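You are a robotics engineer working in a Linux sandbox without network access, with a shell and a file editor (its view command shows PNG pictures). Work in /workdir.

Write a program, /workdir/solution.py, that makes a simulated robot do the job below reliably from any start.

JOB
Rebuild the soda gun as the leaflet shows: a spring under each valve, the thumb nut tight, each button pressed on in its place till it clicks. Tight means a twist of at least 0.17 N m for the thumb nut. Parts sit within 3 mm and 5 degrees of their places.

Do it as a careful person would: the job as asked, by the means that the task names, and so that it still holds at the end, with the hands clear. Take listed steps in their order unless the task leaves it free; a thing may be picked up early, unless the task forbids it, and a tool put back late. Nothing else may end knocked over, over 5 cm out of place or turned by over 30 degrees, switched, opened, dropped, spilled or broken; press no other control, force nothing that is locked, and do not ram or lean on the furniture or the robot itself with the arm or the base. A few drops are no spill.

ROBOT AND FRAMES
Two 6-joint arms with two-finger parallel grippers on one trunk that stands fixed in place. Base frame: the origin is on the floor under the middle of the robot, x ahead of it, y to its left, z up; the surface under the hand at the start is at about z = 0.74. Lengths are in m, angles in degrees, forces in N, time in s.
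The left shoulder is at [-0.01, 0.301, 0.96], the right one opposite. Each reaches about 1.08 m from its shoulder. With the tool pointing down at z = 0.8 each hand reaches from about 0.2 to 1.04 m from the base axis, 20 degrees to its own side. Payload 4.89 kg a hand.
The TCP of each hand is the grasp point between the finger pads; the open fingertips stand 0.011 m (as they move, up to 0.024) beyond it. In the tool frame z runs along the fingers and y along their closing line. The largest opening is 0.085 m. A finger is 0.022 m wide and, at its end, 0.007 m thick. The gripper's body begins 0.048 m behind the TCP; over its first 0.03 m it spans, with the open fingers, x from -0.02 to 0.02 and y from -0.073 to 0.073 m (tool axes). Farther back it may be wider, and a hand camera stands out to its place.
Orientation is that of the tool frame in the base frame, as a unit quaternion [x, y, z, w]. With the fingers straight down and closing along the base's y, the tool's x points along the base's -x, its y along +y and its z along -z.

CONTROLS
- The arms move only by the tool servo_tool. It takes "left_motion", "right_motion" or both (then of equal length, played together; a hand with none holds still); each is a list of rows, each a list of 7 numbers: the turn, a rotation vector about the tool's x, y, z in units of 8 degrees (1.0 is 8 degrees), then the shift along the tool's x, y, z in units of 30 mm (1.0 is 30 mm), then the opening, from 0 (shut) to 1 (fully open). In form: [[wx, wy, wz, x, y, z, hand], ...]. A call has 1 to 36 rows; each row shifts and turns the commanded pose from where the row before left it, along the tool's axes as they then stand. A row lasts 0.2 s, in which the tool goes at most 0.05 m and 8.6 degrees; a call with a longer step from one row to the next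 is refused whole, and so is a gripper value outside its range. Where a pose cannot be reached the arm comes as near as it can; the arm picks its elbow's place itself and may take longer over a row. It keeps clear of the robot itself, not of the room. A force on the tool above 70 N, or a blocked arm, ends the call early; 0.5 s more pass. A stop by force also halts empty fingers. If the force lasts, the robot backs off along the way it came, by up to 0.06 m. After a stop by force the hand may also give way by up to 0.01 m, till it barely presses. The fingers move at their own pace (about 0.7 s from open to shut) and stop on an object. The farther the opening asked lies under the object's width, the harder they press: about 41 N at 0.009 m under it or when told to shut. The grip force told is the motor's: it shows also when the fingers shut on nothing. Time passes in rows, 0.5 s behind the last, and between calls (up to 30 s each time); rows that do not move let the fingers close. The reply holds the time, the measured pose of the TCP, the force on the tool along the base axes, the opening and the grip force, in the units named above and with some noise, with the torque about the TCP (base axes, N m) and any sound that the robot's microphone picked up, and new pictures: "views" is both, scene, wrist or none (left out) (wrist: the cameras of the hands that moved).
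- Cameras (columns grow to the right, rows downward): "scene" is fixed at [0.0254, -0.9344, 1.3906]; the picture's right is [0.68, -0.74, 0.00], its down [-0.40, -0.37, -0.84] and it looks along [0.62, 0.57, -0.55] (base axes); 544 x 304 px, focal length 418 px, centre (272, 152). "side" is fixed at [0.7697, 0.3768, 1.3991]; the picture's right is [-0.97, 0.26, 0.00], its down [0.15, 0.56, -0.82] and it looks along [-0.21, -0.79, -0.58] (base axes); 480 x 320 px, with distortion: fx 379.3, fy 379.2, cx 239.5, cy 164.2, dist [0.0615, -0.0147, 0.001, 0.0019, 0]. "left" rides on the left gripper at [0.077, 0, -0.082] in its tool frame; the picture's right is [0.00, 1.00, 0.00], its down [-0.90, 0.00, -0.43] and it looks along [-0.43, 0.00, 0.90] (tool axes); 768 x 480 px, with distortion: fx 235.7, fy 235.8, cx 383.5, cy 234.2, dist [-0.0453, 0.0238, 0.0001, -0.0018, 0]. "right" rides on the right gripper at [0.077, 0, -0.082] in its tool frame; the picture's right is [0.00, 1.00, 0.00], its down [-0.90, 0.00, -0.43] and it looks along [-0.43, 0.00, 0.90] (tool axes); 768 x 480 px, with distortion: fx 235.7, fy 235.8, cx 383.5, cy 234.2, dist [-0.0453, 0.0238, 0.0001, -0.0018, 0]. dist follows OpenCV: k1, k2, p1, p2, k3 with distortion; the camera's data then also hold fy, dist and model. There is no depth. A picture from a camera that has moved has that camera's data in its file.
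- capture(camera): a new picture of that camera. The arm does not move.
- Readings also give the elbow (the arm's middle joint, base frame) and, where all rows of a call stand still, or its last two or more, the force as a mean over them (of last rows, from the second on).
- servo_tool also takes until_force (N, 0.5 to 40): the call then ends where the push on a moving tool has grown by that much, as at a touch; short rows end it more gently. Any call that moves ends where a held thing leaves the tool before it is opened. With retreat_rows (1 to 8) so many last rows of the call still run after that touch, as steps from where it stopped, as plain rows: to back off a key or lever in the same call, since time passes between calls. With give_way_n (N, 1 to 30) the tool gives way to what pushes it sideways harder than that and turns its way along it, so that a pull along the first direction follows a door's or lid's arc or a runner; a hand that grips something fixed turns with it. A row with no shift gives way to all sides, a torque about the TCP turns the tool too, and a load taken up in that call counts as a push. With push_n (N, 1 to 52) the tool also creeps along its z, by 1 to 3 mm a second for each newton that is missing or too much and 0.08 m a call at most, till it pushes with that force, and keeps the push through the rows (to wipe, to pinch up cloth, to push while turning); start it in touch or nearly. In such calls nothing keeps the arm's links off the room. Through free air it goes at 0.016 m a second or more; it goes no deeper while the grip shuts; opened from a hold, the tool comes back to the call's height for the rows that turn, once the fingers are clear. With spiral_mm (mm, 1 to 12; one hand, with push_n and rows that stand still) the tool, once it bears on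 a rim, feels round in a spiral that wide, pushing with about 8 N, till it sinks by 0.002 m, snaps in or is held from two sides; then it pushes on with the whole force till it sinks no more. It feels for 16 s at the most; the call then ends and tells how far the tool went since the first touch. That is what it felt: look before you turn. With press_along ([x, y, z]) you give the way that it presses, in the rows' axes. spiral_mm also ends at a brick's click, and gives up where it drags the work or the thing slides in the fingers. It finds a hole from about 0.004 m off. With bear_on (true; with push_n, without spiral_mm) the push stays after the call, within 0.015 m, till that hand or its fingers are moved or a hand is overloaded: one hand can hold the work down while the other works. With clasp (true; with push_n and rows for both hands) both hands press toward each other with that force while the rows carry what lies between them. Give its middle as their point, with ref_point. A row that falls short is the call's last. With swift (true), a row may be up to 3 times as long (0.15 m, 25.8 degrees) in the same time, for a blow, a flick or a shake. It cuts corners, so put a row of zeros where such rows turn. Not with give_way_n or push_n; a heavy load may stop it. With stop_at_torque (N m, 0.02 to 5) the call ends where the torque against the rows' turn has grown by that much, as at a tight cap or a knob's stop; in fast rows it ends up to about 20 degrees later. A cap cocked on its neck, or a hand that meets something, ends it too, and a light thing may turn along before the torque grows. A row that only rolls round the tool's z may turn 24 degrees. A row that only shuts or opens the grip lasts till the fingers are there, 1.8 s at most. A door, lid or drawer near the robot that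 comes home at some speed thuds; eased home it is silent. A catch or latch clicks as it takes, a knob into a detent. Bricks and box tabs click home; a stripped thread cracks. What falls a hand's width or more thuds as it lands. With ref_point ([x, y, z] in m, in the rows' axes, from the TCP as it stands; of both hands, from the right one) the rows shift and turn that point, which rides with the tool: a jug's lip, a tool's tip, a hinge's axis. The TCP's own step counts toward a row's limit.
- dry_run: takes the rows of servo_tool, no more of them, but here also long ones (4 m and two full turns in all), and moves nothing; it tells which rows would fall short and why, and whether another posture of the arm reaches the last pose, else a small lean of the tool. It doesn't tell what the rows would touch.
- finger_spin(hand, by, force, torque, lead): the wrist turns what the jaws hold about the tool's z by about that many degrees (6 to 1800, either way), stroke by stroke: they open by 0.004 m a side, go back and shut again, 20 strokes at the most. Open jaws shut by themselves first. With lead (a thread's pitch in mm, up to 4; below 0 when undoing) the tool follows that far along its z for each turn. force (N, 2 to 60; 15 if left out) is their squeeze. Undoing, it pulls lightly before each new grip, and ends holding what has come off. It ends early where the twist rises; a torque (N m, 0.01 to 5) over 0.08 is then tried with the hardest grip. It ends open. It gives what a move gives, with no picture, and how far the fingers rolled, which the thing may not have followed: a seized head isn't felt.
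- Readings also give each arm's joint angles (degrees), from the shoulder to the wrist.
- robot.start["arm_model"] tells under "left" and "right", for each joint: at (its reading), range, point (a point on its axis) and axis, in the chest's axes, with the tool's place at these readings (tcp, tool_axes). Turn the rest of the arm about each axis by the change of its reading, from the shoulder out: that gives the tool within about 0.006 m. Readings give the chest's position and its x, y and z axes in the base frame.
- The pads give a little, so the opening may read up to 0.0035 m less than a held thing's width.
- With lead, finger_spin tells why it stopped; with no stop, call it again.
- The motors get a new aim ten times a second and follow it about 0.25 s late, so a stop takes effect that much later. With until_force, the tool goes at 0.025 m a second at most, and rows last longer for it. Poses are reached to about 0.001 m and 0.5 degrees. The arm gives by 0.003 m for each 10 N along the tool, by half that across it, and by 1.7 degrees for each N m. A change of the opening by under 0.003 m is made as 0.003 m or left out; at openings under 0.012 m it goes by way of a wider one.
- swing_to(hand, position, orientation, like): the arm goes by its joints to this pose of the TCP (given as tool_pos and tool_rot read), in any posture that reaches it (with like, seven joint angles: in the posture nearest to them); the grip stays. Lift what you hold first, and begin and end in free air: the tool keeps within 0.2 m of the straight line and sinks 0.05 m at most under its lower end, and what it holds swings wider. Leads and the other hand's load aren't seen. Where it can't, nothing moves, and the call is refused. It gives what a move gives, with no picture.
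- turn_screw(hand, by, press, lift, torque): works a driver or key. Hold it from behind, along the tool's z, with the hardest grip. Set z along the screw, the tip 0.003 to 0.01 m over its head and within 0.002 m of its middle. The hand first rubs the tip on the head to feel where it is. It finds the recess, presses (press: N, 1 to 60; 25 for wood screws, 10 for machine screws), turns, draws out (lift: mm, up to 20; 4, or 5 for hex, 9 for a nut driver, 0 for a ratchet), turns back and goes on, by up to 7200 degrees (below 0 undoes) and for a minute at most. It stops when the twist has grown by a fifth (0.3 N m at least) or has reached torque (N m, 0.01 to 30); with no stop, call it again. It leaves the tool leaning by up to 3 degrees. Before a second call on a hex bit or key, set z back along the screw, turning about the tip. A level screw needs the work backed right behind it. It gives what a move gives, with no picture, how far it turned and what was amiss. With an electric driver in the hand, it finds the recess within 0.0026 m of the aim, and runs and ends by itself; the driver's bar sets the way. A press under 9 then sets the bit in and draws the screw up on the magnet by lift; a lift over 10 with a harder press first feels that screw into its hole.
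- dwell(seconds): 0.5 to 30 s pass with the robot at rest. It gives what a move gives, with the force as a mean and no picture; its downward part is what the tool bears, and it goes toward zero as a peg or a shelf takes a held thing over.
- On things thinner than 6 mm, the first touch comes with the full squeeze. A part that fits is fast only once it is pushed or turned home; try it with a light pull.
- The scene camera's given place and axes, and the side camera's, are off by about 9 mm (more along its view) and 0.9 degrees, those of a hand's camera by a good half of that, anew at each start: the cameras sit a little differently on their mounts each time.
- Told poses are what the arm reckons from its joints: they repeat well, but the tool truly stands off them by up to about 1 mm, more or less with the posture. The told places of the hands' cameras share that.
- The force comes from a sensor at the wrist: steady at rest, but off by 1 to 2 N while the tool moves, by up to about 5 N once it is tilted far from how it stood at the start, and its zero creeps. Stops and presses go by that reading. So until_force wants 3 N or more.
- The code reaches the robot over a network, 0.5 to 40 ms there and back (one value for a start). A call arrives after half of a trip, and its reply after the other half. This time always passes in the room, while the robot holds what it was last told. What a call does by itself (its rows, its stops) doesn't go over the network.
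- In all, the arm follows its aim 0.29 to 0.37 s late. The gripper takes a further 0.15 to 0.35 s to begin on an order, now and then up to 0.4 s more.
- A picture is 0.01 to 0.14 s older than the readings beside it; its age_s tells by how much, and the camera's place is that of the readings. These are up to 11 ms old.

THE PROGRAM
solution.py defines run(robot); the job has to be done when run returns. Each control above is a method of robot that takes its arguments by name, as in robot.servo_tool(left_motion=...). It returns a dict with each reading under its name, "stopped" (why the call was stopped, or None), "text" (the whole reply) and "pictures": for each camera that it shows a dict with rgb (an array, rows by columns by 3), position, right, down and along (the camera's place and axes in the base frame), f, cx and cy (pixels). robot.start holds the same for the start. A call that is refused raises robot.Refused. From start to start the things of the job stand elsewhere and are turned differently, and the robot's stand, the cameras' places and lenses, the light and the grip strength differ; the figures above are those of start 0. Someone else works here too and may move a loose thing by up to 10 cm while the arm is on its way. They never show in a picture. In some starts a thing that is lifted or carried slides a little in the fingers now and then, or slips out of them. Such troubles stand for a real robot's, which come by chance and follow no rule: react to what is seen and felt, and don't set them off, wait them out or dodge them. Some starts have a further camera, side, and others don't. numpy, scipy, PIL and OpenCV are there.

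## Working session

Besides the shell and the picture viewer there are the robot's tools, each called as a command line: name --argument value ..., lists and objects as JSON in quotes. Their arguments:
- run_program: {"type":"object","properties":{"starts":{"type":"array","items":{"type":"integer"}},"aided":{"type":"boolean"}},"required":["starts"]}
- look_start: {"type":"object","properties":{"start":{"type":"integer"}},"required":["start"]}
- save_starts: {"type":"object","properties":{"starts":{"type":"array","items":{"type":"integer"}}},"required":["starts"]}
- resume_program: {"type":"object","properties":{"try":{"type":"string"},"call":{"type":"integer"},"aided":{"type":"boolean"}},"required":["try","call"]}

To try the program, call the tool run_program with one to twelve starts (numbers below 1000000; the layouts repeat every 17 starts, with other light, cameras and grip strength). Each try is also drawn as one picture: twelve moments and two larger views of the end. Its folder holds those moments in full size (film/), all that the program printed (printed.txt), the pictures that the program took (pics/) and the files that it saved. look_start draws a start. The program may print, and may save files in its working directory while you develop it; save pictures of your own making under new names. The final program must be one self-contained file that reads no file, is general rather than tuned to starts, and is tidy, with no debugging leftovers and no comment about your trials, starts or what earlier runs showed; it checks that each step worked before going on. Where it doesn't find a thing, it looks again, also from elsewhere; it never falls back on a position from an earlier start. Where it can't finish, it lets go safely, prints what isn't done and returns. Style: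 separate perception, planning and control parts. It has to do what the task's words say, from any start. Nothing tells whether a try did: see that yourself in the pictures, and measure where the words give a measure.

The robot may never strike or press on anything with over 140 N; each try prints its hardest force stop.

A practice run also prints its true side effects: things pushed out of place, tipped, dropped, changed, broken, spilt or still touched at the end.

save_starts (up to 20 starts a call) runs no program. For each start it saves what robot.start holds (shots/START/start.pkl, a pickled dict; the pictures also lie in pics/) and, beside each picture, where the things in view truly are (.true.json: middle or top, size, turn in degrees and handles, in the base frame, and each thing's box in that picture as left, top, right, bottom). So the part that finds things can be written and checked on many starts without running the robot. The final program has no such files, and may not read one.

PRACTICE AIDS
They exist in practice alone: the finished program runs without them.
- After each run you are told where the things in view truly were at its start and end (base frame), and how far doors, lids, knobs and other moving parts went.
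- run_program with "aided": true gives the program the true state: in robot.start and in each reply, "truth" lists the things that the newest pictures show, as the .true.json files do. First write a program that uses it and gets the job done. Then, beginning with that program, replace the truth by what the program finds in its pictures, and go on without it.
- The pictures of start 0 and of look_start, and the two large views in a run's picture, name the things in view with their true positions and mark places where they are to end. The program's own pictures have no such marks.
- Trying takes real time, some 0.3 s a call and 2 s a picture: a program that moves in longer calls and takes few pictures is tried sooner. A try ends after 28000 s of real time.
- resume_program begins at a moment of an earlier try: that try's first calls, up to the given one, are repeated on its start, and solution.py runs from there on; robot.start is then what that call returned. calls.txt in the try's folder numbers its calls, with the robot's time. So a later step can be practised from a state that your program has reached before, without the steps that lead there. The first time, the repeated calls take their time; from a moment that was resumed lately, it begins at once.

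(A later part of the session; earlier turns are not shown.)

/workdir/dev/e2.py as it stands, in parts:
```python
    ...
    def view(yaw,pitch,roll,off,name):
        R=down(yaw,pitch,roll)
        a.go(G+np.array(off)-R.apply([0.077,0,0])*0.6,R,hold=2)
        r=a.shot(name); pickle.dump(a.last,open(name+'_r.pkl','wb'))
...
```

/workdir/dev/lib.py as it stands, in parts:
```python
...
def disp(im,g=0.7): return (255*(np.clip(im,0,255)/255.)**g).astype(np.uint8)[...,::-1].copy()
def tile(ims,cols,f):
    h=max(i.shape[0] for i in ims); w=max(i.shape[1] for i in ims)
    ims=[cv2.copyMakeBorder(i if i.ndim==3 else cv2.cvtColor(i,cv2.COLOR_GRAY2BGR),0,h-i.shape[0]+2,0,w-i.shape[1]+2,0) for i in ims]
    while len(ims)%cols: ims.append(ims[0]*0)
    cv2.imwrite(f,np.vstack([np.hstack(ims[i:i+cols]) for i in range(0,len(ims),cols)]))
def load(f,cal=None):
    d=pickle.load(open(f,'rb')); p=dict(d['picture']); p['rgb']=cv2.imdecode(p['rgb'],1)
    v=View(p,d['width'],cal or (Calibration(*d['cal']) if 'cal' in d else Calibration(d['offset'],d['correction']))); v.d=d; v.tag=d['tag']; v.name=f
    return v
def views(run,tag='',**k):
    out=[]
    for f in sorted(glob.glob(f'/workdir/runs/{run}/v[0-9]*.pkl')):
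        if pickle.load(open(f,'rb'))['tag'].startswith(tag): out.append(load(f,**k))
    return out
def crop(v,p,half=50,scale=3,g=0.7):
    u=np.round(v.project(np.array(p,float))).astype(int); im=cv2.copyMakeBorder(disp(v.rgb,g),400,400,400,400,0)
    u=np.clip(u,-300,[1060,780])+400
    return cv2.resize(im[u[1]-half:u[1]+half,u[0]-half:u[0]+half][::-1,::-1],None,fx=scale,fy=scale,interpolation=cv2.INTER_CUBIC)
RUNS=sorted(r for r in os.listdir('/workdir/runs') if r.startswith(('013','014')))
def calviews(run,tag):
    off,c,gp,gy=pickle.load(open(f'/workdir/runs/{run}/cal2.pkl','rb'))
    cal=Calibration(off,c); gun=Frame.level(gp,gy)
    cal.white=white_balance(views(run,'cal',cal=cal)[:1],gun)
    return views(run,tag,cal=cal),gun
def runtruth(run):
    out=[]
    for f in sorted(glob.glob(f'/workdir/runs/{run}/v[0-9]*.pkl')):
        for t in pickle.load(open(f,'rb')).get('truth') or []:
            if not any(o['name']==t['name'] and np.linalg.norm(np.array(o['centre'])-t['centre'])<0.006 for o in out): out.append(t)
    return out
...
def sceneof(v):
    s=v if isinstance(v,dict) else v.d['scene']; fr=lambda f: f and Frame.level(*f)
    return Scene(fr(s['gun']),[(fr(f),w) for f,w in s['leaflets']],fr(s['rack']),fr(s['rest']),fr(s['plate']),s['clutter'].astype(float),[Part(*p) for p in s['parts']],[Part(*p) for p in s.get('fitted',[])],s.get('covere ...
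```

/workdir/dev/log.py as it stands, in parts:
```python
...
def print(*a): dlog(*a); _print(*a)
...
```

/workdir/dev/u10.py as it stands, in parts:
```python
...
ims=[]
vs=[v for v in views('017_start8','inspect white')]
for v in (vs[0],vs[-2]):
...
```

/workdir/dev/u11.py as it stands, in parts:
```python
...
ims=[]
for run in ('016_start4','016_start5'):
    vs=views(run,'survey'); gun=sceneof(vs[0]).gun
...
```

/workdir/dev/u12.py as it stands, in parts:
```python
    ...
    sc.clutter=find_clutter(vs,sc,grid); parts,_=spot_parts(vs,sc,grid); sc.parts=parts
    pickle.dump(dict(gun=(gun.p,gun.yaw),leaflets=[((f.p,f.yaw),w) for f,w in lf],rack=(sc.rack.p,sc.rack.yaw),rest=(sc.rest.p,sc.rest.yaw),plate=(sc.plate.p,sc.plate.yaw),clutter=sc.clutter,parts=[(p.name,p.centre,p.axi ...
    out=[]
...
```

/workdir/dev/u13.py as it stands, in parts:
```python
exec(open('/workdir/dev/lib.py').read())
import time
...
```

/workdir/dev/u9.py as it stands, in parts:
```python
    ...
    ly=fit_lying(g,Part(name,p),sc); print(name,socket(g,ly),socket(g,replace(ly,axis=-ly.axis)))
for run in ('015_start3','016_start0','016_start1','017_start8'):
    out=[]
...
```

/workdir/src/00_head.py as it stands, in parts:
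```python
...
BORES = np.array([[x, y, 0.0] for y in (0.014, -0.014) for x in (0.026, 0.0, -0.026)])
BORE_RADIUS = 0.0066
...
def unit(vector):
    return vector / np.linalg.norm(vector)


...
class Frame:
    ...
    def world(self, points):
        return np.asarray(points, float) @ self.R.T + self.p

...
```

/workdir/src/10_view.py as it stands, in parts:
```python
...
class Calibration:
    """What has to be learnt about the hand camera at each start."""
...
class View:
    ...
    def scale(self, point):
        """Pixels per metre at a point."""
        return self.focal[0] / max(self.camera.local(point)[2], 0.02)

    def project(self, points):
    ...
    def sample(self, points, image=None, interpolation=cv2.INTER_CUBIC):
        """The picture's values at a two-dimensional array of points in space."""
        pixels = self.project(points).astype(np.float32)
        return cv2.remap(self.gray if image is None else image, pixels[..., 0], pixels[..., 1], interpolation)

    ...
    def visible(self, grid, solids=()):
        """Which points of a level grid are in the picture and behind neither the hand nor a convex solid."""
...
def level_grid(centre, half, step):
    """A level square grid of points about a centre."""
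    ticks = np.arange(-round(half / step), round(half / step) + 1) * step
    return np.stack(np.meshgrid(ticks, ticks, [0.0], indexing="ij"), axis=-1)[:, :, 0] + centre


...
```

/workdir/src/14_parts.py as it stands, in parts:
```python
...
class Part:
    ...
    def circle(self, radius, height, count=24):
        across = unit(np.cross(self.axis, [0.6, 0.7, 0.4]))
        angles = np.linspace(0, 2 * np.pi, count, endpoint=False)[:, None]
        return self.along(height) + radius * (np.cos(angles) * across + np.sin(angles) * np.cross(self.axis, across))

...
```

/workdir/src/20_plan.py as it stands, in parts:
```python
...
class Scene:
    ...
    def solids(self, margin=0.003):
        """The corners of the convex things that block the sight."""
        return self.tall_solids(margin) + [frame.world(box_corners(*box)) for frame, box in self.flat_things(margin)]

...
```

run_program --starts '[4]' --aided true

```text
start 4: the program ran to its end; ended at 1732 s after 754 calls; force stops 0; side effects: none; picture: runs/018_start4/film.png
truly, at the start (base frame, m): valve spring middle [0.687, -0.061, 0.748], turned 116.0 degrees; valve spool middle [0.532, -0.155, 0.754], turned 58.0 degrees; valve spring middle [0.842, -0.219, 0.748], turned -158.0 degrees; valve spool middle [0.797, -0.425, 0.754], turned -71.0 degrees; valve spring middle [0.666, 0.044, 0.748], turned -112.0 degrees; valve spool middle [0.444, -0.062, 0.754], turned 175.0 degrees; valve spring middle [0.804, -0.336, 0.748], turned 140.0 degrees; valve spool middle [0.585, -0.295, 0.762], turned 108.0 degrees; valve spring middle [0.505, -0.416, 0.748], turned 157.0 degrees; valve spool middle [0.846, -0.109, 0.754], turned 4.0 degrees; valve spring middle [0.539, 0.01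, 0.748], turned 20.0 degrees; valve spool middle [0.842, -0.343, 0.754], turned 105.0 degrees; button plate middle [0.772, -0.009, 0.756], turned -4.0 degrees; thumb nut middle [0.575, -0.461, 0.748], turned 40.0 degrees; white push button middle [0.839, -0.295, 0.747], turned 20.0 degrees; yellow push button middle [0.429, -0.157, 0.747], turned 175.0 degrees
truly, at the end (base frame, m): valve spring middle [0.754, -0.143, 0.805], turned 107.0 degrees; valve spool middle [0.532, -0.155, 0.754], turned 58.0 degrees; valve spring middle [0.726, -0.143, 0.805], turned -96.0 degrees; valve spool middle [0.797, -0.425, 0.754], turned -71.0 degrees; valve spring middle [0.726, -0.169, 0.805], turned -103.0 degrees; valve spool middle [0.444, -0.062, 0.754], turned 175.0 degrees; valve spring middle [0.726, -0.195, 0.805], turned -124.0 degrees; valve spool middle [0.585, -0.295, 0.762], turned 108.0 degrees; valve spring middle [0.754, -0.194, 0.805], turned 175.0 degrees; valve spool middle [0.846, -0.109, 0.754], turned 4.0 degrees; valve spring middle [0.754, -0.169, 0.805], turned 16.0 degrees; valve spool middle [0.842, -0.343, 0.754], turned 105.0 degrees; button plate middle [0.772, -0.009, 0.756], turned -4.0 degrees; thumb nut middle [0.575, -0.461, 0.748], turned 40.0 degrees; white push button middle [0.839, -0.295, 0.747], turned 20.0 degrees; yellow push button middle [0.429, -0.157, 0.747], turned 175.0 degrees
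Stopped: it found no way there; nothing moved. Not done: spring 5, spring 6, spool 1, spool 2, spool 3, spool 4, spool 5, spool 6, plate, nut, red button, yellow button, white button, orange button, green button, blue button.
```

```bash
cd /workdir; grep -v '^  #[0-9]* \(servo\|swing\)' runs/018_start4/log.txt | cut -c1-200 | head -150
```

```text
  #4 look explore
  #6 look explore
  #8 look explore
  #11 look calibrate_camera
  #13 look calibrate_camera
  #15 look calibrate_camera
  #17 look calibrate_camera
  #19 look calibrate_camera
  #21 look calibrate_camera
> calibrate  -> ([ 0.0061  0.0053  0.0017  0.0025  0.0002 -0.002 ], [ 0.7398 -0.1685  0.825 ] y-90.1, 0.1346) 1.9s
> find_leaflets  -> (([ 0.8808 -0.2303  0.74  ] y0.0, 0.4235), ([0.9038 0.3782 0.74  ] y0.0, 0.4435)) 0.3s
  #24 look survey
  #26 look survey
  #28 look survey
  #30 look survey
  #32 look survey
  #34 look survey
  #36 look survey
  #38 look survey
  #40 look survey
> refit_plate  -> [ 0.7569 -0.0076  0.7578] y-4.2 0.0s
> find_plate  -> [ 0.7569 -0.0076  0.7578] y-4.2 5.9s
> find_rack  -> [ 0.6017 -0.2264  0.752 ] y95.5 3.1s
> survey (.) -> None 32.8s
  #42 look inspect spring 0.5042 -0.4154 0.7480
> inspect (., spring[ 0.5042 -0.4154  0.748 ] 0.64) -> spring[ 0.5051 -0.4158  0.748 ] 0.72 1.2s
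> plan_grasp  -> Grasp([ 0.5051 -0.4158  0.7711] s-90 p0 w0.012 turn0) 0.0s
> pick (., spring[ 0.5051 -0.4158  0.748 ] 0.72) -> True 0.1s
> enter  -> True 0.1s
> fit (., spring, 0) -> True 1.4s
  #52 look inspect spring 0.5380 0.0090 0.7480
> inspect (., spring[0.538 0.009 0.748] 0.63) -> spring[0.5386 0.0097 0.748 ] 0.77 1.3s
> plan_grasp  -> Grasp([0.5386 0.0097 0.7711] s-90 p0 w0.012 turn0) 0.0s
> pick (., spring[0.5386 0.0097 0.748 ] 0.77) -> True 0.1s
> enter  -> True 0.1s
> fit (., spring, 1) -> True 1.5s
  #62 look inspect spring 0.6870 -0.0612 0.7480
> inspect (., spring[ 0.687  -0.0612  0.748 ] 0.57) -> spring[ 0.6867 -0.0606  0.748 ] 0.73 1.3s
> plan_grasp  -> Grasp([ 0.6867 -0.0606  0.7711] s-90 p0 w0.012 turn0) 0.0s
> pick (., spring[ 0.6867 -0.0606  0.748 ] 0.73) -> True 0.1s
> enter  -> True 0.1s
> fit (., spring, 2) -> True 1.5s
  #72 look inspect spring 0.8034 -0.3367 0.7480
> inspect (., spring[ 0.8034 -0.3367  0.748 ] 0.56) -> spring[ 0.804  -0.3354  0.748 ] 0.65 2.1s
> plan_grasp  -> Grasp([ 0.804  -0.3354  0.7711] s-170 p0 w0.012 turn0) 0.4s
> pick (., spring[ 0.804  -0.3354  0.748 ] 0.65) -> True 0.5s
> enter  -> True 0.5s
> fit (., spring, 3) -> True 3.1s
  #83 look inspect spring 0.6660 0.0433 0.7480
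> inspect (., spring[0.666  0.0433 0.748 ] 0.61) -> spring[0.6655 0.0442 0.748 ] 0.66 1.2s
> plan_grasp  -> Grasp([0.6655 0.0442 0.7711] s-90 p0 w0.012 turn0) 0.0s
> pick (., spring[0.6655 0.0442 0.748 ] 0.66) -> True 0.1s
> enter  -> True 0.1s
> fit (., spring, 4) -> True 1.4s
  #93 look inspect spring 0.8401 -0.2203 0.7480
> inspect (., spring[ 0.8401 -0.2203  0.748 ] 0.55) -> spring[ 0.842  -0.2189  0.748 ] 0.70 1.4s
> plan_grasp  -> Grasp([ 0.842  -0.2189  0.7711] s-140 p0 w0.012 turn0) 0.2s
> pick (., spring[ 0.842  -0.2189  0.748 ] 0.70) -> True 0.3s
> enter  -> True 0.3s
> fit (., spring, 5) -> True 2.0s
  #103 look check_bores
> bore_contrast  -> [0.3282 1.0818] 0.0s
> bore_contrast  -> [0.419  1.8374] 0.0s
> bore_contrast  -> [0.2603 1.2877] 0.0s
> bore_contrast  -> [0.2343 2.1075] 0.0s
> bore_contrast  -> [0.2212 0.9662] 0.0s
> bore_contrast  -> [0.1561 0.8981] 0.0s
> check_bores  -> . 0.1s
  #106 look survey
  #108 look survey
  #111 look survey
  #113 look survey
  #115 look survey
  #117 look survey
  #119 look survey
  #121 look survey
  #123 look survey
  #125 look survey
  #127 look survey
  #129 look survey
  #131 look survey
  #133 look survey
  #135 look survey
> survey (.) -> None 34.2s
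  #137 look inspect spring 0.7609 -0.3635 0.7510
EXC inspect Setback no place to look from
  #140 look inspect spring 0.7813 -0.2630 0.7460
  #142 look inspect spring 0.7813 -0.2630 0.7460
  #144 look inspect spring 0.7813 -0.2630 0.7460
  #146 look inspect spring 0.7813 -0.2630 0.7460
  #148 look inspect spring 0.7813 -0.2630 0.7460
> inspect (., spring[ 0.7813 -0.263   0.746 ] axis[0.41 0.91 0.  ] 0.51) -> None 3.1s
  #151 look inspect spring 0.7737 -0.1545 0.7510
  #153 look inspect spring 0.7737 -0.1545 0.7510
  #155 look inspect spring 0.7737 -0.1545 0.7510
  #157 look inspect spring 0.7737 -0.1545 0.7510
  #159 look inspect spring 0.7737 -0.1545 0.7510
> inspect (., spring[ 0.7737 -0.1545  0.751 ] axis[-0.17  0.98  0.  ] 0.50) -> spring[ 0.7777 -0.1533  0.751 ] axis[ 1.   -0.05  0.  ] 0.47 6.1s
> plan_grasp  -> None 0.8s
> pick (., spring[ 0.7777 -0.1533  0.751 ] axis[ 1.   -0.05  0.  ] 0.47) -> None 0.8s
> plan_grasp  -> None 0.7s
> make_room (., spring[ 0.7777 -0.1533  0.751 ] axis[ 1.   -0.05  0.  ] 0.47) -> False 0.7s
  #162 look survey
  #164 look survey
  #166 look survey
  #168 look survey
  #170 look survey
  #172 look survey
  #174 look survey
  #176 look survey
  #178 look survey
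  #180 look survey
  #182 look survey
  #184 look survey
  #186 look survey
  #188 look survey
  #190 look survey
> survey (.) -> None 27.4s
  #192 look inspect spring 0.2314 -0.5893 0.7480
  #194 look inspect spring 0.2314 -0.5893 0.7480
  #196 look inspect spring 0.2314 -0.5893 0.7480
  #198 look inspect spring 0.2314 -0.5893 0.7480
  #200 look inspect spring 0.2314 -0.5893 0.7480
> inspect (., spring[ 0.2314 -0.5893  0.748 ] 0.60) -> None 5.2s
  #203 look inspect spring 0.7756 -0.3754 0.7510
  #205 look inspect spring 0.7756 -0.3754 0.7510
  #207 look inspect spring 0.7756 -0.3754 0.7510
  #209 look inspect spring 0.7756 -0.3754 0.7510
  #211 look inspect spring 0.7756 -0.3754 0.7510
> inspect (., spring[ 0.7756 -0.3754  0.751 ] axis[ 0.99 -0.1   0.  ] 0.58) -> spring[ 0.7823 -0.3668  0.751 ] axis[0.98 0.21 0.  ] 0.46 5.1s
> plan_grasp  -> None 0.8s
> pick (., spring[ 0.7823 -0.3668  0.751 ] axis[0.98 0.21 0.  ] 0.46) -> None 0.8s
> plan_grasp  -> None 0.9s
> make_room (., spring[ 0.7823 -0.3668  0.751 ] axis[0.98 0.21 0.  ] 0.46) -> False 0.9s
  #214 look survey
  #216 look survey
  #218 look survey
  #220 look survey
  #222 look survey
  #224 look survey
  #226 look survey
  #228 look survey
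  #230 look survey
> survey (.) -> None 17.5s
  #232 look inspect spring 0.6981 -0.1168 0.7510
  #234 look inspect spring 0.6981 -0.1168 0.7510
  #236 look inspect spring 0.6981 -0.1168 0.7510
  #239 look inspect spring 0.6981 -0.1168 0.7510
  #241 look inspect spring 0.6981 -0.1168 0.7510
> inspect (., spring[ 0.6981 -0.1168  0.751 ] axis[-0.07  1.    0.  ] 0.58) -> None 4.2s
```

```bash
cd /workdir; grep -v '^  #[0-9]* \(servo\|swing\|look\)' runs/018_start4/log.txt | cut -c1-170 | tail -n +85 | grep -v 'plan_grasp  -> None\|make_room' | head -90; tail -5 runs/018_start4/log.txt | cut -c1-250
cat > dev/w1.py <<'E'
exec(open('/workdir/dev/lib.py').read())
vs=views('018_start4','check_bores'); c=views('018_start4','calibrate')
sc=sceneof(vs[0])
ims=[]
for v in [vs[0],load(c[3].name,Calibration(*vs[0].d['cal']))]:
    g=level_grid(np.zeros(3),0.05,0.00012)
    ims.append(disp(v.sample(sc.gun.world(g),v.rgb),0.55)[:, 150:-150].swapaxes(0,1))
tile(ims,1,'/workdir/pics/a.png')
E
python3 dev/w1.py
```

```text
> inspect (., spring[0.5488 0.0857 0.746 ] axis[1. 0. 0.] 0.55) -> None 7.0s
> inspect (., spring[ 0.7739 -0.1568  0.751 ] axis[-0.07  1.    0.  ] 0.51) -> spring[ 0.7749 -0.1585  0.751 ] axis[-0.12  0.99  0.  ] 0.47 6.0s
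> pick (., spring[ 0.7749 -0.1585  0.751 ] axis[-0.12  0.99  0.  ] 0.47) -> None 0.8s
> survey (.) -> None 26.9s
> inspect (., spring[ 0.7844 -0.2388  0.748 ] 0.54) -> None 4.3s
> inspect (., spring[ 0.779  -0.2887  0.753 ] 0.54) -> spring[ 0.7811 -0.278   0.751 ] axis[ 0.99 -0.1   0.  ] 0.47 4.4s
> plan_grasp  -> Grasp([ 0.7866 -0.2785  0.7729] s-6 p20 w0.012 turn0) 0.5s
> pick (., spring[ 0.7811 -0.278   0.751 ] axis[ 0.99 -0.1   0.  ] 0.47) -> False 0.9s
> survey (.) -> None 18.9s
> survey (.) -> None 26.9s
> inspect (., spring[0.2303 0.0979 0.748 ] 0.54) -> None 7.7s
EXC inspect Setback the arm fell short
EXC inspect Setback the arm fell short
EXC inspect Setback no free way
EXC inspect Setback no free way
> inspect (., spring[ 0.1719 -0.1226  0.746 ] axis[0.02 1.   0.  ] 0.50) -> None 3.8s
> inspect (., spring[ 0.1871 -0.0568  0.746 ] axis[ 0.99 -0.16  0.  ] 0.54) -> None 4.1s
> inspect (., spring[ 0.1993 -0.0031  0.746 ] axis[ 0.99 -0.16  0.  ] 0.58) -> None 7.3s
EXC inspect Setback the arm fell short
> inspect (., spring[0.2103 0.0395 0.746 ] axis[ 0.98 -0.21  0.  ] 0.54) -> None 5.1s
EXC inspect Setback the arm fell short
EXC inspect Setback the arm fell short
EXC inspect Setback the arm fell short
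EXC inspect Setback the arm fell short
> inspect (., spring[0.2256 0.0029 0.746 ] axis[1.   0.05 0.  ] 0.49) -> None 6.9s
EXC inspect Refused it found no way there; nothing moved
EXC fit Refused it found no way there; nothing moved
Stopped: it found no way there; nothing moved. Not done: spring 5, spring 6, spool 1, spool 2, spool 3, spool 4, spool 5, spool 6, plate, nut, red button, yellow button, 
END calls 753 clock 1732 real 2159 cpu 473
  #750 servo1  t1725.3 p[0.1739, -0.1754, 0.8259] F[-0.3, 0.7, 0.6] w0.0315 f0 
  #751 servo8  t1727.5 p[0.1737, -0.1755, 0.9114] F[-0.8, -0.1, 0.0] w0.0315 f0 
  #752 servo14  t1731.0 p[0.54, -0.1664, 1.0011] F[-0.4, 0.5, 0.2] w0.0315 f0 
  #753 swing  t1731.8 p[0.5395, -0.1685, 1.0002] F[-0.2, 0.6, 0.2] w0.0315 f0 
END calls 753 clock 1732 real 2159 cpu 473
```

View /workdir/pics/a.png

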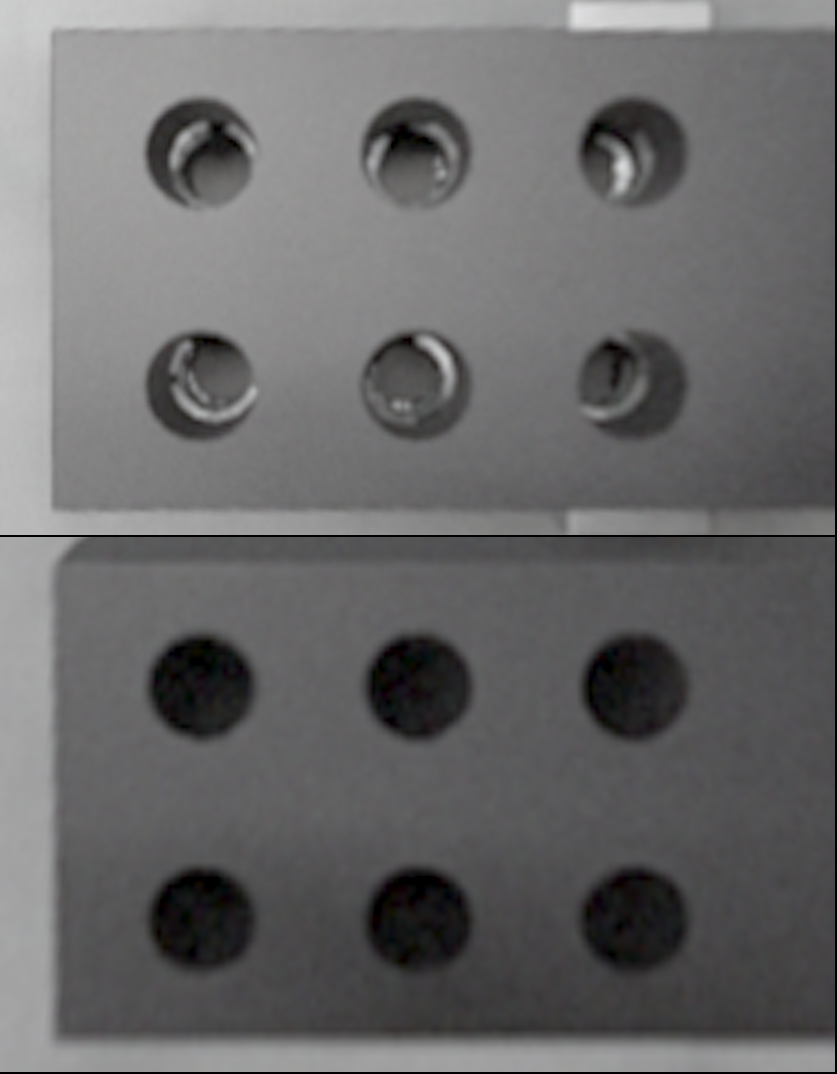

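```bash
cd /workdir; cat > dev/w2.py <<'E'
exec(open('/workdir/dev/lib.py').read())
def meas(view,gun,bore):
    grid = level_grid(np.zeros(3), 0.011, 0.0004)
    gray, radius = view.sample(gun.world(grid + bore)), np.linalg.norm(grid, axis=-1)
    face = np.median(gray[(radius > 0.008) & (radius < 0.011)])
    gray=ndi.gaussian_filter(gray,0.7)
    ridge=ndi.white_tophat(gray,footprint=np.hypot(*np.mgrid[-4:5,-4:5])<4.3)
    ins=radius<BORE_RADIUS-0.0007
    return np.percentile(ridge[ins],97)/face, np.percentile(gray[ins],97)/face, np.percentile(ridge[ins],97), face
vs=views('018_start4','check_bores'); sc=sceneof(vs[0])
for b in BORES: print(np.round(meas(vs[0],sc.gun,b),2))
ims=[]
for r in RUNS:
    vs,gun=calviews(r,'cal'); out=[]
    for v in vs:
        d=v.camera.p-gun.p
        m=np.array([meas(v,gun,b) for b in BORES]); out.append('%2.0f°:%.2f/%.2f'%(np.degrees(np.arccos(unit(d)[2])),m[:,0].max(),m[:,1].max()))
    print(r[-4:],' '.join(out))
    v=max(vs,key=lambda v:unit(v.camera.p-gun.p)[2])
    ims.append(disp(v.sample(gun.world(level_grid(np.zeros(3),0.045,0.0003)),v.rgb),0.55)[:, 50:-50].swapaxes(0,1))
tile(ims,4,'/workdir/pics/a.png')
E
python3 dev/w2.py
```

```text
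[ 0.63  1.02 33.49 52.9 ]
[ 1.22  1.72 79.5  65.22]
[ 0.71  1.19 56.92 80.12]
[ 1.37  1.99 89.6  65.33]
[ 0.53  0.88 46.11 86.44]
[  0.7    0.82  72.24 103.82]
1020  2°:0.12/0.50 24°:0.11/0.45 22°:0.14/0.59 28°:0.21/0.28 25°:0.15/0.65 25°:0.07/0.43
1021  1°:0.11/0.59 26°:0.17/0.54 23°:0.11/0.44 27°:0.12/0.30 19°:0.15/0.70 24°:0.06/0.12
1022  2°:0.05/0.45 22°:0.03/0.45 22°:0.04/0.50 25°:0.07/0.34 21°:0.10/0.68 23°:0.03/0.36
1023  2°:0.08/0.51 25°:0.05/0.42 23°:0.05/0.53 28°:0.08/0.30 23°:0.06/0.67 25°:0.03/0.34
1024  2°:0.08/0.50 24°:0.07/0.55 26°:0.06/0.61 28°:0.10/0.24 23°:0.09/0.74 23°:0.07/0.46
1025  2°:0.06/0.54 25°:0.06/0.47 19°:0.09/0.40 26°:0.08/0.37 20°:0.10/0.64 26°:0.03/0.41
1026  0°:0.06/0.54 26°:0.08/0.40 18°:0.08/0.46 25°:0.07/0.37 19°:0.11/0.75 27°:0.04/0.35
1027  4°:0.12/0.44 24°:0.12/0.36 23°:0.16/0.49 27°:0.16/0.31 21°:0.14/0.77 24°:0.16/0.26
1028  2°:0.15/0.45 22°:0.18/0.39 19°:0.19/0.40 26°:0.21/0.30 23°:0.19/0.61 25°:0.10/0.15
1029  3°:0.09/0.47 22°:0.07/0.42 24°:0.06/0.58 28°:0.09/0.32 24°:0.06/0.75 24°:0.05/0.48
1030  2°:0.09/0.52 24°:0.09/0.49 23°:0.09/0.48 27°:0.10/0.27 20°:0.14/0.62 24°:0.05/0.48
1031  2°:0.10/0.53 22°:0.08/0.53 23°:0.07/0.62 26°:0.11/0.24 23°:0.08/0.73 23°:0.09/0.33
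1032  2°:0.13/0.54 24°:0.12/0.56 22°:0.12/0.52 26°:0.17/0.28 19°:0.22/0.71 23°:0.08/0.18
1033  5°:0.09/0.45 22°:0.09/0.37 26°:0.10/0.48 29°:0.14/0.23 25°:0.10/0.65 22°:0.06/0.45
1034  2°:0.09/0.50 24°:0.04/0.36 24°:0.06/0.58 28°:0.10/0.34 23°:0.08/0.66 25°:0.05/0.41
1035  2°:0.11/0.55 24°:0.10/0.59 20°:0.12/0.46 27°:0.15/0.26 22°:0.11/0.66 26°:0.06/0.15
1036  4°:0.10/0.47 24°:0.09/0.41 21°:0.06/0.59 29°:0.11/0.29 26°:0.07/0.65 26°:0.08/0.41
```

View /workdir/pics/a.png

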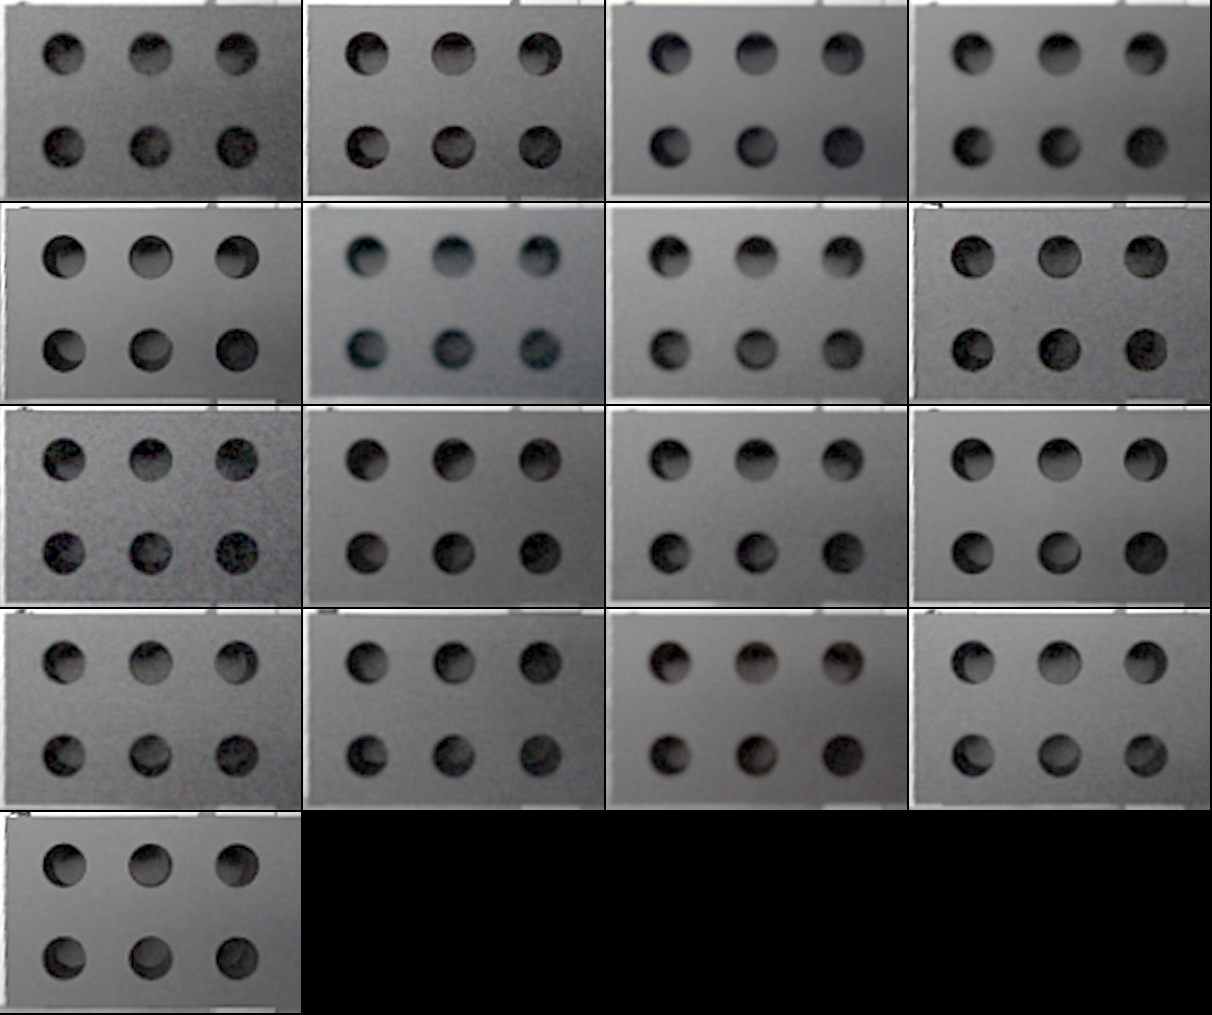

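```bash
cd /workdir; cat > dev/w3.py <<'E'
exec(open('/workdir/dev/lib.py').read())
vs=views('018_start4','inspect')[6:]
ims=[];last=None
for v in vs:
    if v.tag==last: continue
    last=v.tag; p=np.array([float(x) for x in v.tag.split()[2:]])
    im=crop(v,p,45,2); cv2.putText(im,' '.join(v.tag.split()[2:4]),(2,12),0,0.4,(0,255,255),1); cv2.circle(im,(90,90),25,(0,0,255),1); ims.append(im)
tile(ims,6,'/workdir/pics/a.png')
E
python3 dev/w3.py
```

```text
(no output)
```

View /workdir/pics/a.png

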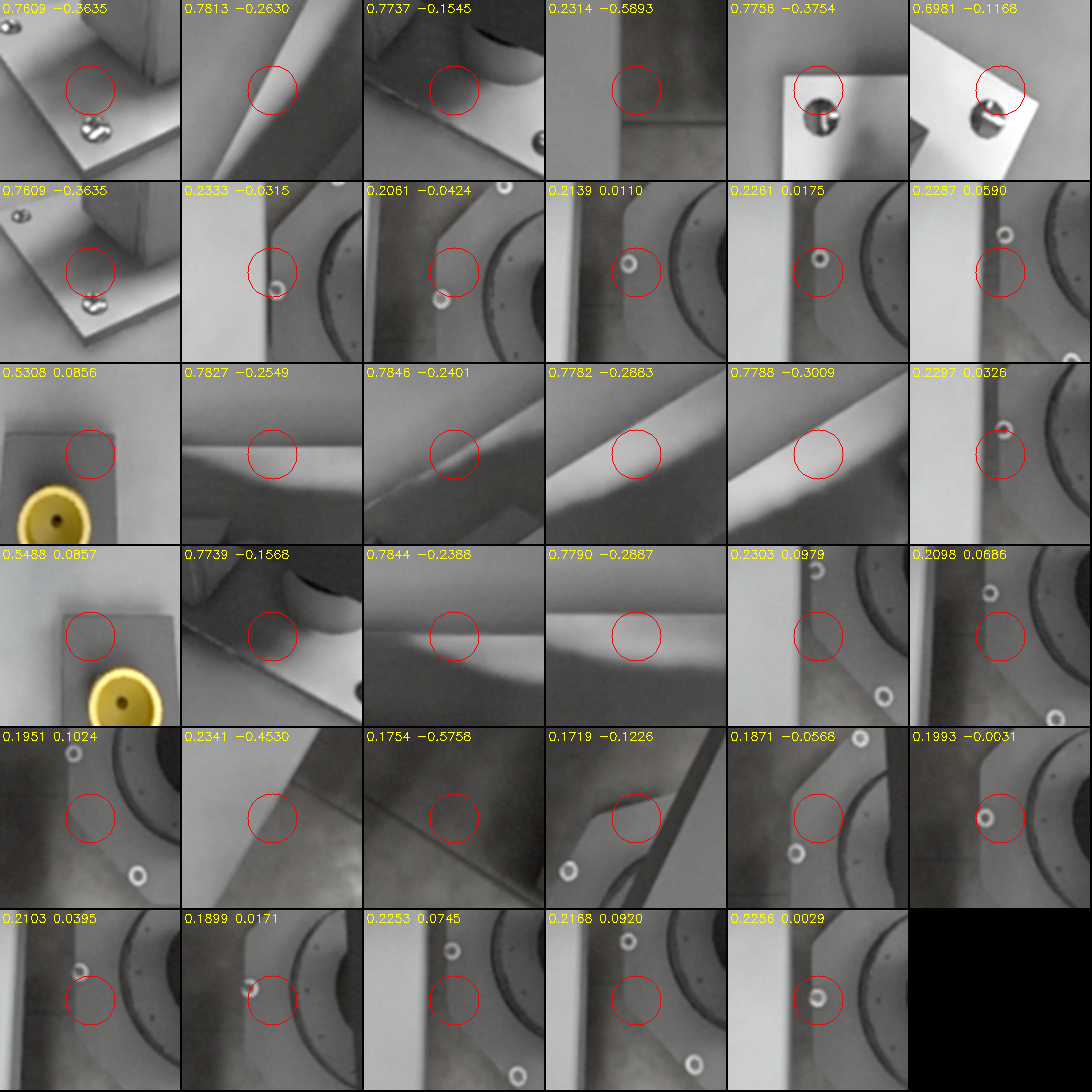

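```bash
cd /workdir; cat > dev/w4.py <<'E'
exec(open('/workdir/dev/lib.py').read())
def wiry(view,point):
    blur=max(1.0,0.0006*view.scale(point))
    if not hasattr(view,'lg'): view.lg=np.log(view.gray.clip(0)+30)
    u=np.round(view.project(point)).astype(int); R=0.006*view.scale(point); h=int(3*R)+6
    P=cv2.getRectSubPix(view.lg,(2*h+1,2*h+1),tuple(map(float,u)))
    lap=np.abs(ndi.gaussian_laplace(P,blur))*blur**2
    r=np.hypot(*np.mgrid[-h:h+1,-h:h+1])
    a=np.percentile(lap[r<R*1.05],60); b=np.median(lap[(r>2*R)&(r<3*R)])
    return a,b
rows=[]
for run in ('015_start3','016_start0','016_start1','016_start4','016_start5','017_start8','018_start4'):
    real=[];
    for f in sorted(glob.glob(f'runs/{run}/v[0-9]*.pkl')):
        d=pickle.load(open(f,'rb'))
        if d['tag'].startswith(('expl','cal','surv','check','fit')) or 'cal' not in d: continue
        v=load(f)
        for t in d['truth'] or []:
            p=np.array(t['centre'])
            if t['name']=='valve spring' and p[2]<0.78 and np.linalg.norm(p-v.camera.p)<0.2 and v.visible(level_grid(p,0.01,0.005),sceneof(v).solids()).all():
                a,b=wiry(v,p); real.append((a-b,a/b,t.get('tilt',0)>30,p[2]))
    real=np.array(real); print(run,len(real),np.percentile(real[:,0],[0,5,50,100]).round(3),np.percentile(real[:,1],[0,5,50,100]).round(1),'lying',np.sort(real[real[:,2]>0,0]).round(3)[:10])
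last=None;out={}
for v in views('018_start4','inspect')[6:]:
    p=np.array([float(x) for x in v.tag.split()[2:]])
    if p[0]<0.3: continue
    a,b=wiry(v,p); out.setdefault(v.tag,[]).append(a-b)
for k,x in out.items(): print(k,np.round(x,3))
print('survey')
for r in RUNS:
    sc=sceneof(pickle.load(open(f'runs/{r}/scene2.pkl','rb'))); vs,gun=calviews(r,'')
    vs=[v for v in vs if v.tag.startswith(('surv','map'))] or vs[9:]
    T=[np.array(t['centre']) for t in runtruth(r) if t['name']=='valve spring']
    def w(p):
        near=sorted((v for v in vs if v.visible(level_grid(p,0.004,0.004),sc.solids()).all()),key=lambda v:np.linalg.norm(v.camera.p-p))[:1]
        return np.subtract(*wiry(near[0],p)) if near else np.nan
    print(r[-4:],np.sort([w(p) for p in T]).round(3),'false',[(round(w(p.centre),3),round(p.score,2)) for p in sc.parts if p.name=='spring' and min(np.linalg.norm(p.centre-t) for t in T)>0.01 and p.centre[0]>0.3])
E
python3 dev/w4.py 2>&1 | sed 's/np.float[0-9]*//g'; cat dev/u12.py
```

```text
015_start3 7 [0.053 0.058 0.086 0.1  ] [23.5 24.4 37.  46.1] lying []
016_start0 8 [0.056 0.058 0.083 0.132] [17.7 18.  25.4 39.3] lying []
016_start1 7 [0.082 0.084 0.113 0.136] [19.7 19.9 26.4 30.5] lying []
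016_start4 12 [0.062 0.066 0.088 0.115] [13.2 18.7 29.  42.9] lying [0.07  0.075 0.108]
016_start5 8 [0.069 0.07  0.11  0.138] [22.7 22.7 32.5 43.8] lying []
017_start8 28 [0.059 0.072 0.105 0.217] [ 8.5  8.7 18.8 29. ] lying [0.059 0.071 0.078 0.081 0.085 0.094 0.097 0.1   0.103 0.107]
018_start4 8 [0.055 0.06  0.09  0.136] [13.9 16.1 32.3 49.8] lying []
inspect spring 0.7609 -0.3635 0.7510 [-0.006 -0.006]
inspect spring 0.7813 -0.2630 0.7460 [0.013 0.004 0.011 0.005 0.021]
inspect spring 0.7737 -0.1545 0.7510 [-0.002  0.     0.    -0.003 -0.004]
inspect spring 0.7756 -0.3754 0.7510 [0.084 0.035 0.027 0.028 0.071]
inspect spring 0.6981 -0.1168 0.7510 [0.054 0.032 0.01  0.068 0.066]
inspect spring 0.5308 0.0856 0.7460 [0.001 0.014 0.014 0.017 0.028]
inspect spring 0.7827 -0.2549 0.7460 [0.005 0.012 0.016 0.02  0.029]
inspect spring 0.7846 -0.2401 0.7460 [0.025 0.042 0.01  0.022 0.003]
inspect spring 0.7782 -0.2883 0.7530 [0.004 0.002 0.003 0.011 0.01 ]
inspect spring 0.7788 -0.3009 0.7510 [0.001 0.002 0.002 0.004 0.003]
inspect spring 0.5488 0.0857 0.7460 [-0.001  0.012  0.013  0.018  0.027]
inspect spring 0.7739 -0.1568 0.7510 [-0.003 -0.001 -0.003 -0.003 -0.003]
inspect spring 0.7844 -0.2388 0.7480 [0.018 0.049 0.029 0.031 0.011]
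inspect spring 0.7790 -0.2887 0.7530 [0.003 0.001 0.003 0.005 0.006]
survey
1020 [0.093 0.094 0.094 0.095 0.106 0.11 ] false []
1021 [0.092 0.148 0.15  0.153 0.167 0.193] false []
1022 [0.044 0.063 0.079 0.079 0.087 0.12 ] false []
1023 [0.04  0.079 0.091 0.099 0.104 0.122] false []
1024 [0.096 0.104 0.149 0.149 0.15  0.22 ] false []
1025 [0.073 0.081 0.085 0.094 0.099 0.143] false [((0.011), 0.56)]
1026 [0.05  0.051 0.09  0.103 0.11  0.166] false []
1027 [0.07  0.088 0.107 0.137 0.14  0.174] false []
1028 [0.113 0.128 0.137 0.151 0.152 0.153] false []
1029 [0.091 0.107 0.111 0.116 0.123 0.123] false []
1030 [0.066 0.085 0.086 0.099 0.115 0.124] false []
1031 [0.114 0.165 0.166 0.173 0.178 0.191] false []
1032 [0.095 0.104 0.136 0.145 0.15  0.173] false []
1033 [0.11  0.115 0.124 0.144 0.158 0.165] false [(nan, 0.53)]
1034 [0.071 0.075 0.076 0.078 0.089 0.147] false []
1035 [0.041 0.071 0.096 0.139 0.142 0.157] false [((0.017), 0.56)]
1036 [0.101 0.12  0.132 0.134 0.167 0.17 ] false [((-0.002), 0.5), ((0.129), 0.45)]
exec(open('/workdir/dev/lib.py').read())
import time
runs=RUNS[int(sys.argv[1])::2]
for r in runs:
    vs,gun=calviews(r,'surv'); vs=vs[:9]; lf,rk,pl=runscene(r)
    t=time.time()
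    sc=Scene(gun,lf); sc.plate=sc.rest=find_plate(vs,sc.tall_solids()); sc.rack=find_rack(vs,gun,sc.solids())
    grid = level_grid([gun.p[0] - 0.06, gun.p[1] - 0.07, TABLE_Z + 0.007], 0.46, 0.002)
    sc.clutter=find_clutter(vs,sc,grid); parts,_=spot_parts(vs,sc,grid); sc.parts=parts
    pickle.dump(dict(gun=(gun.p,gun.yaw),leaflets=[((f.p,f.yaw),w) for f,w in lf],rack=(sc.rack.p,sc.rack.yaw),rest=(sc.rest.p,sc.rest.yaw),plate=(sc.plate.p,sc.plate.yaw),clutter=sc.clutter,parts=[(p.name,p.centre,p.axis,p.score) for p in parts]),open(f'runs/{r}/scene2.pkl','wb'))
    out=[]
    for n,c in (('spring',6),('spool',6),('nut',1))+tuple((b,1) for b in BUTTONS):
        ps=[p for p in parts if p.name==n]; f=lambda p:'%.2f%s'%(p.score,'L' if p.lying else '' if p.upright else 'D')
        out.append(n[:3]+' '+(f(ps[c-1]) if len(ps)>=c else 'MISS')+('(%s%s)'%(f(ps[c]),'+%d'%(len(ps)-c-1) if len(ps)>c+1 else '') if len(ps)>c else ''))
    print(int(r[-4:])%17,'%.0fs'%(time.time()-t),' '.join(out),flush=True)
```

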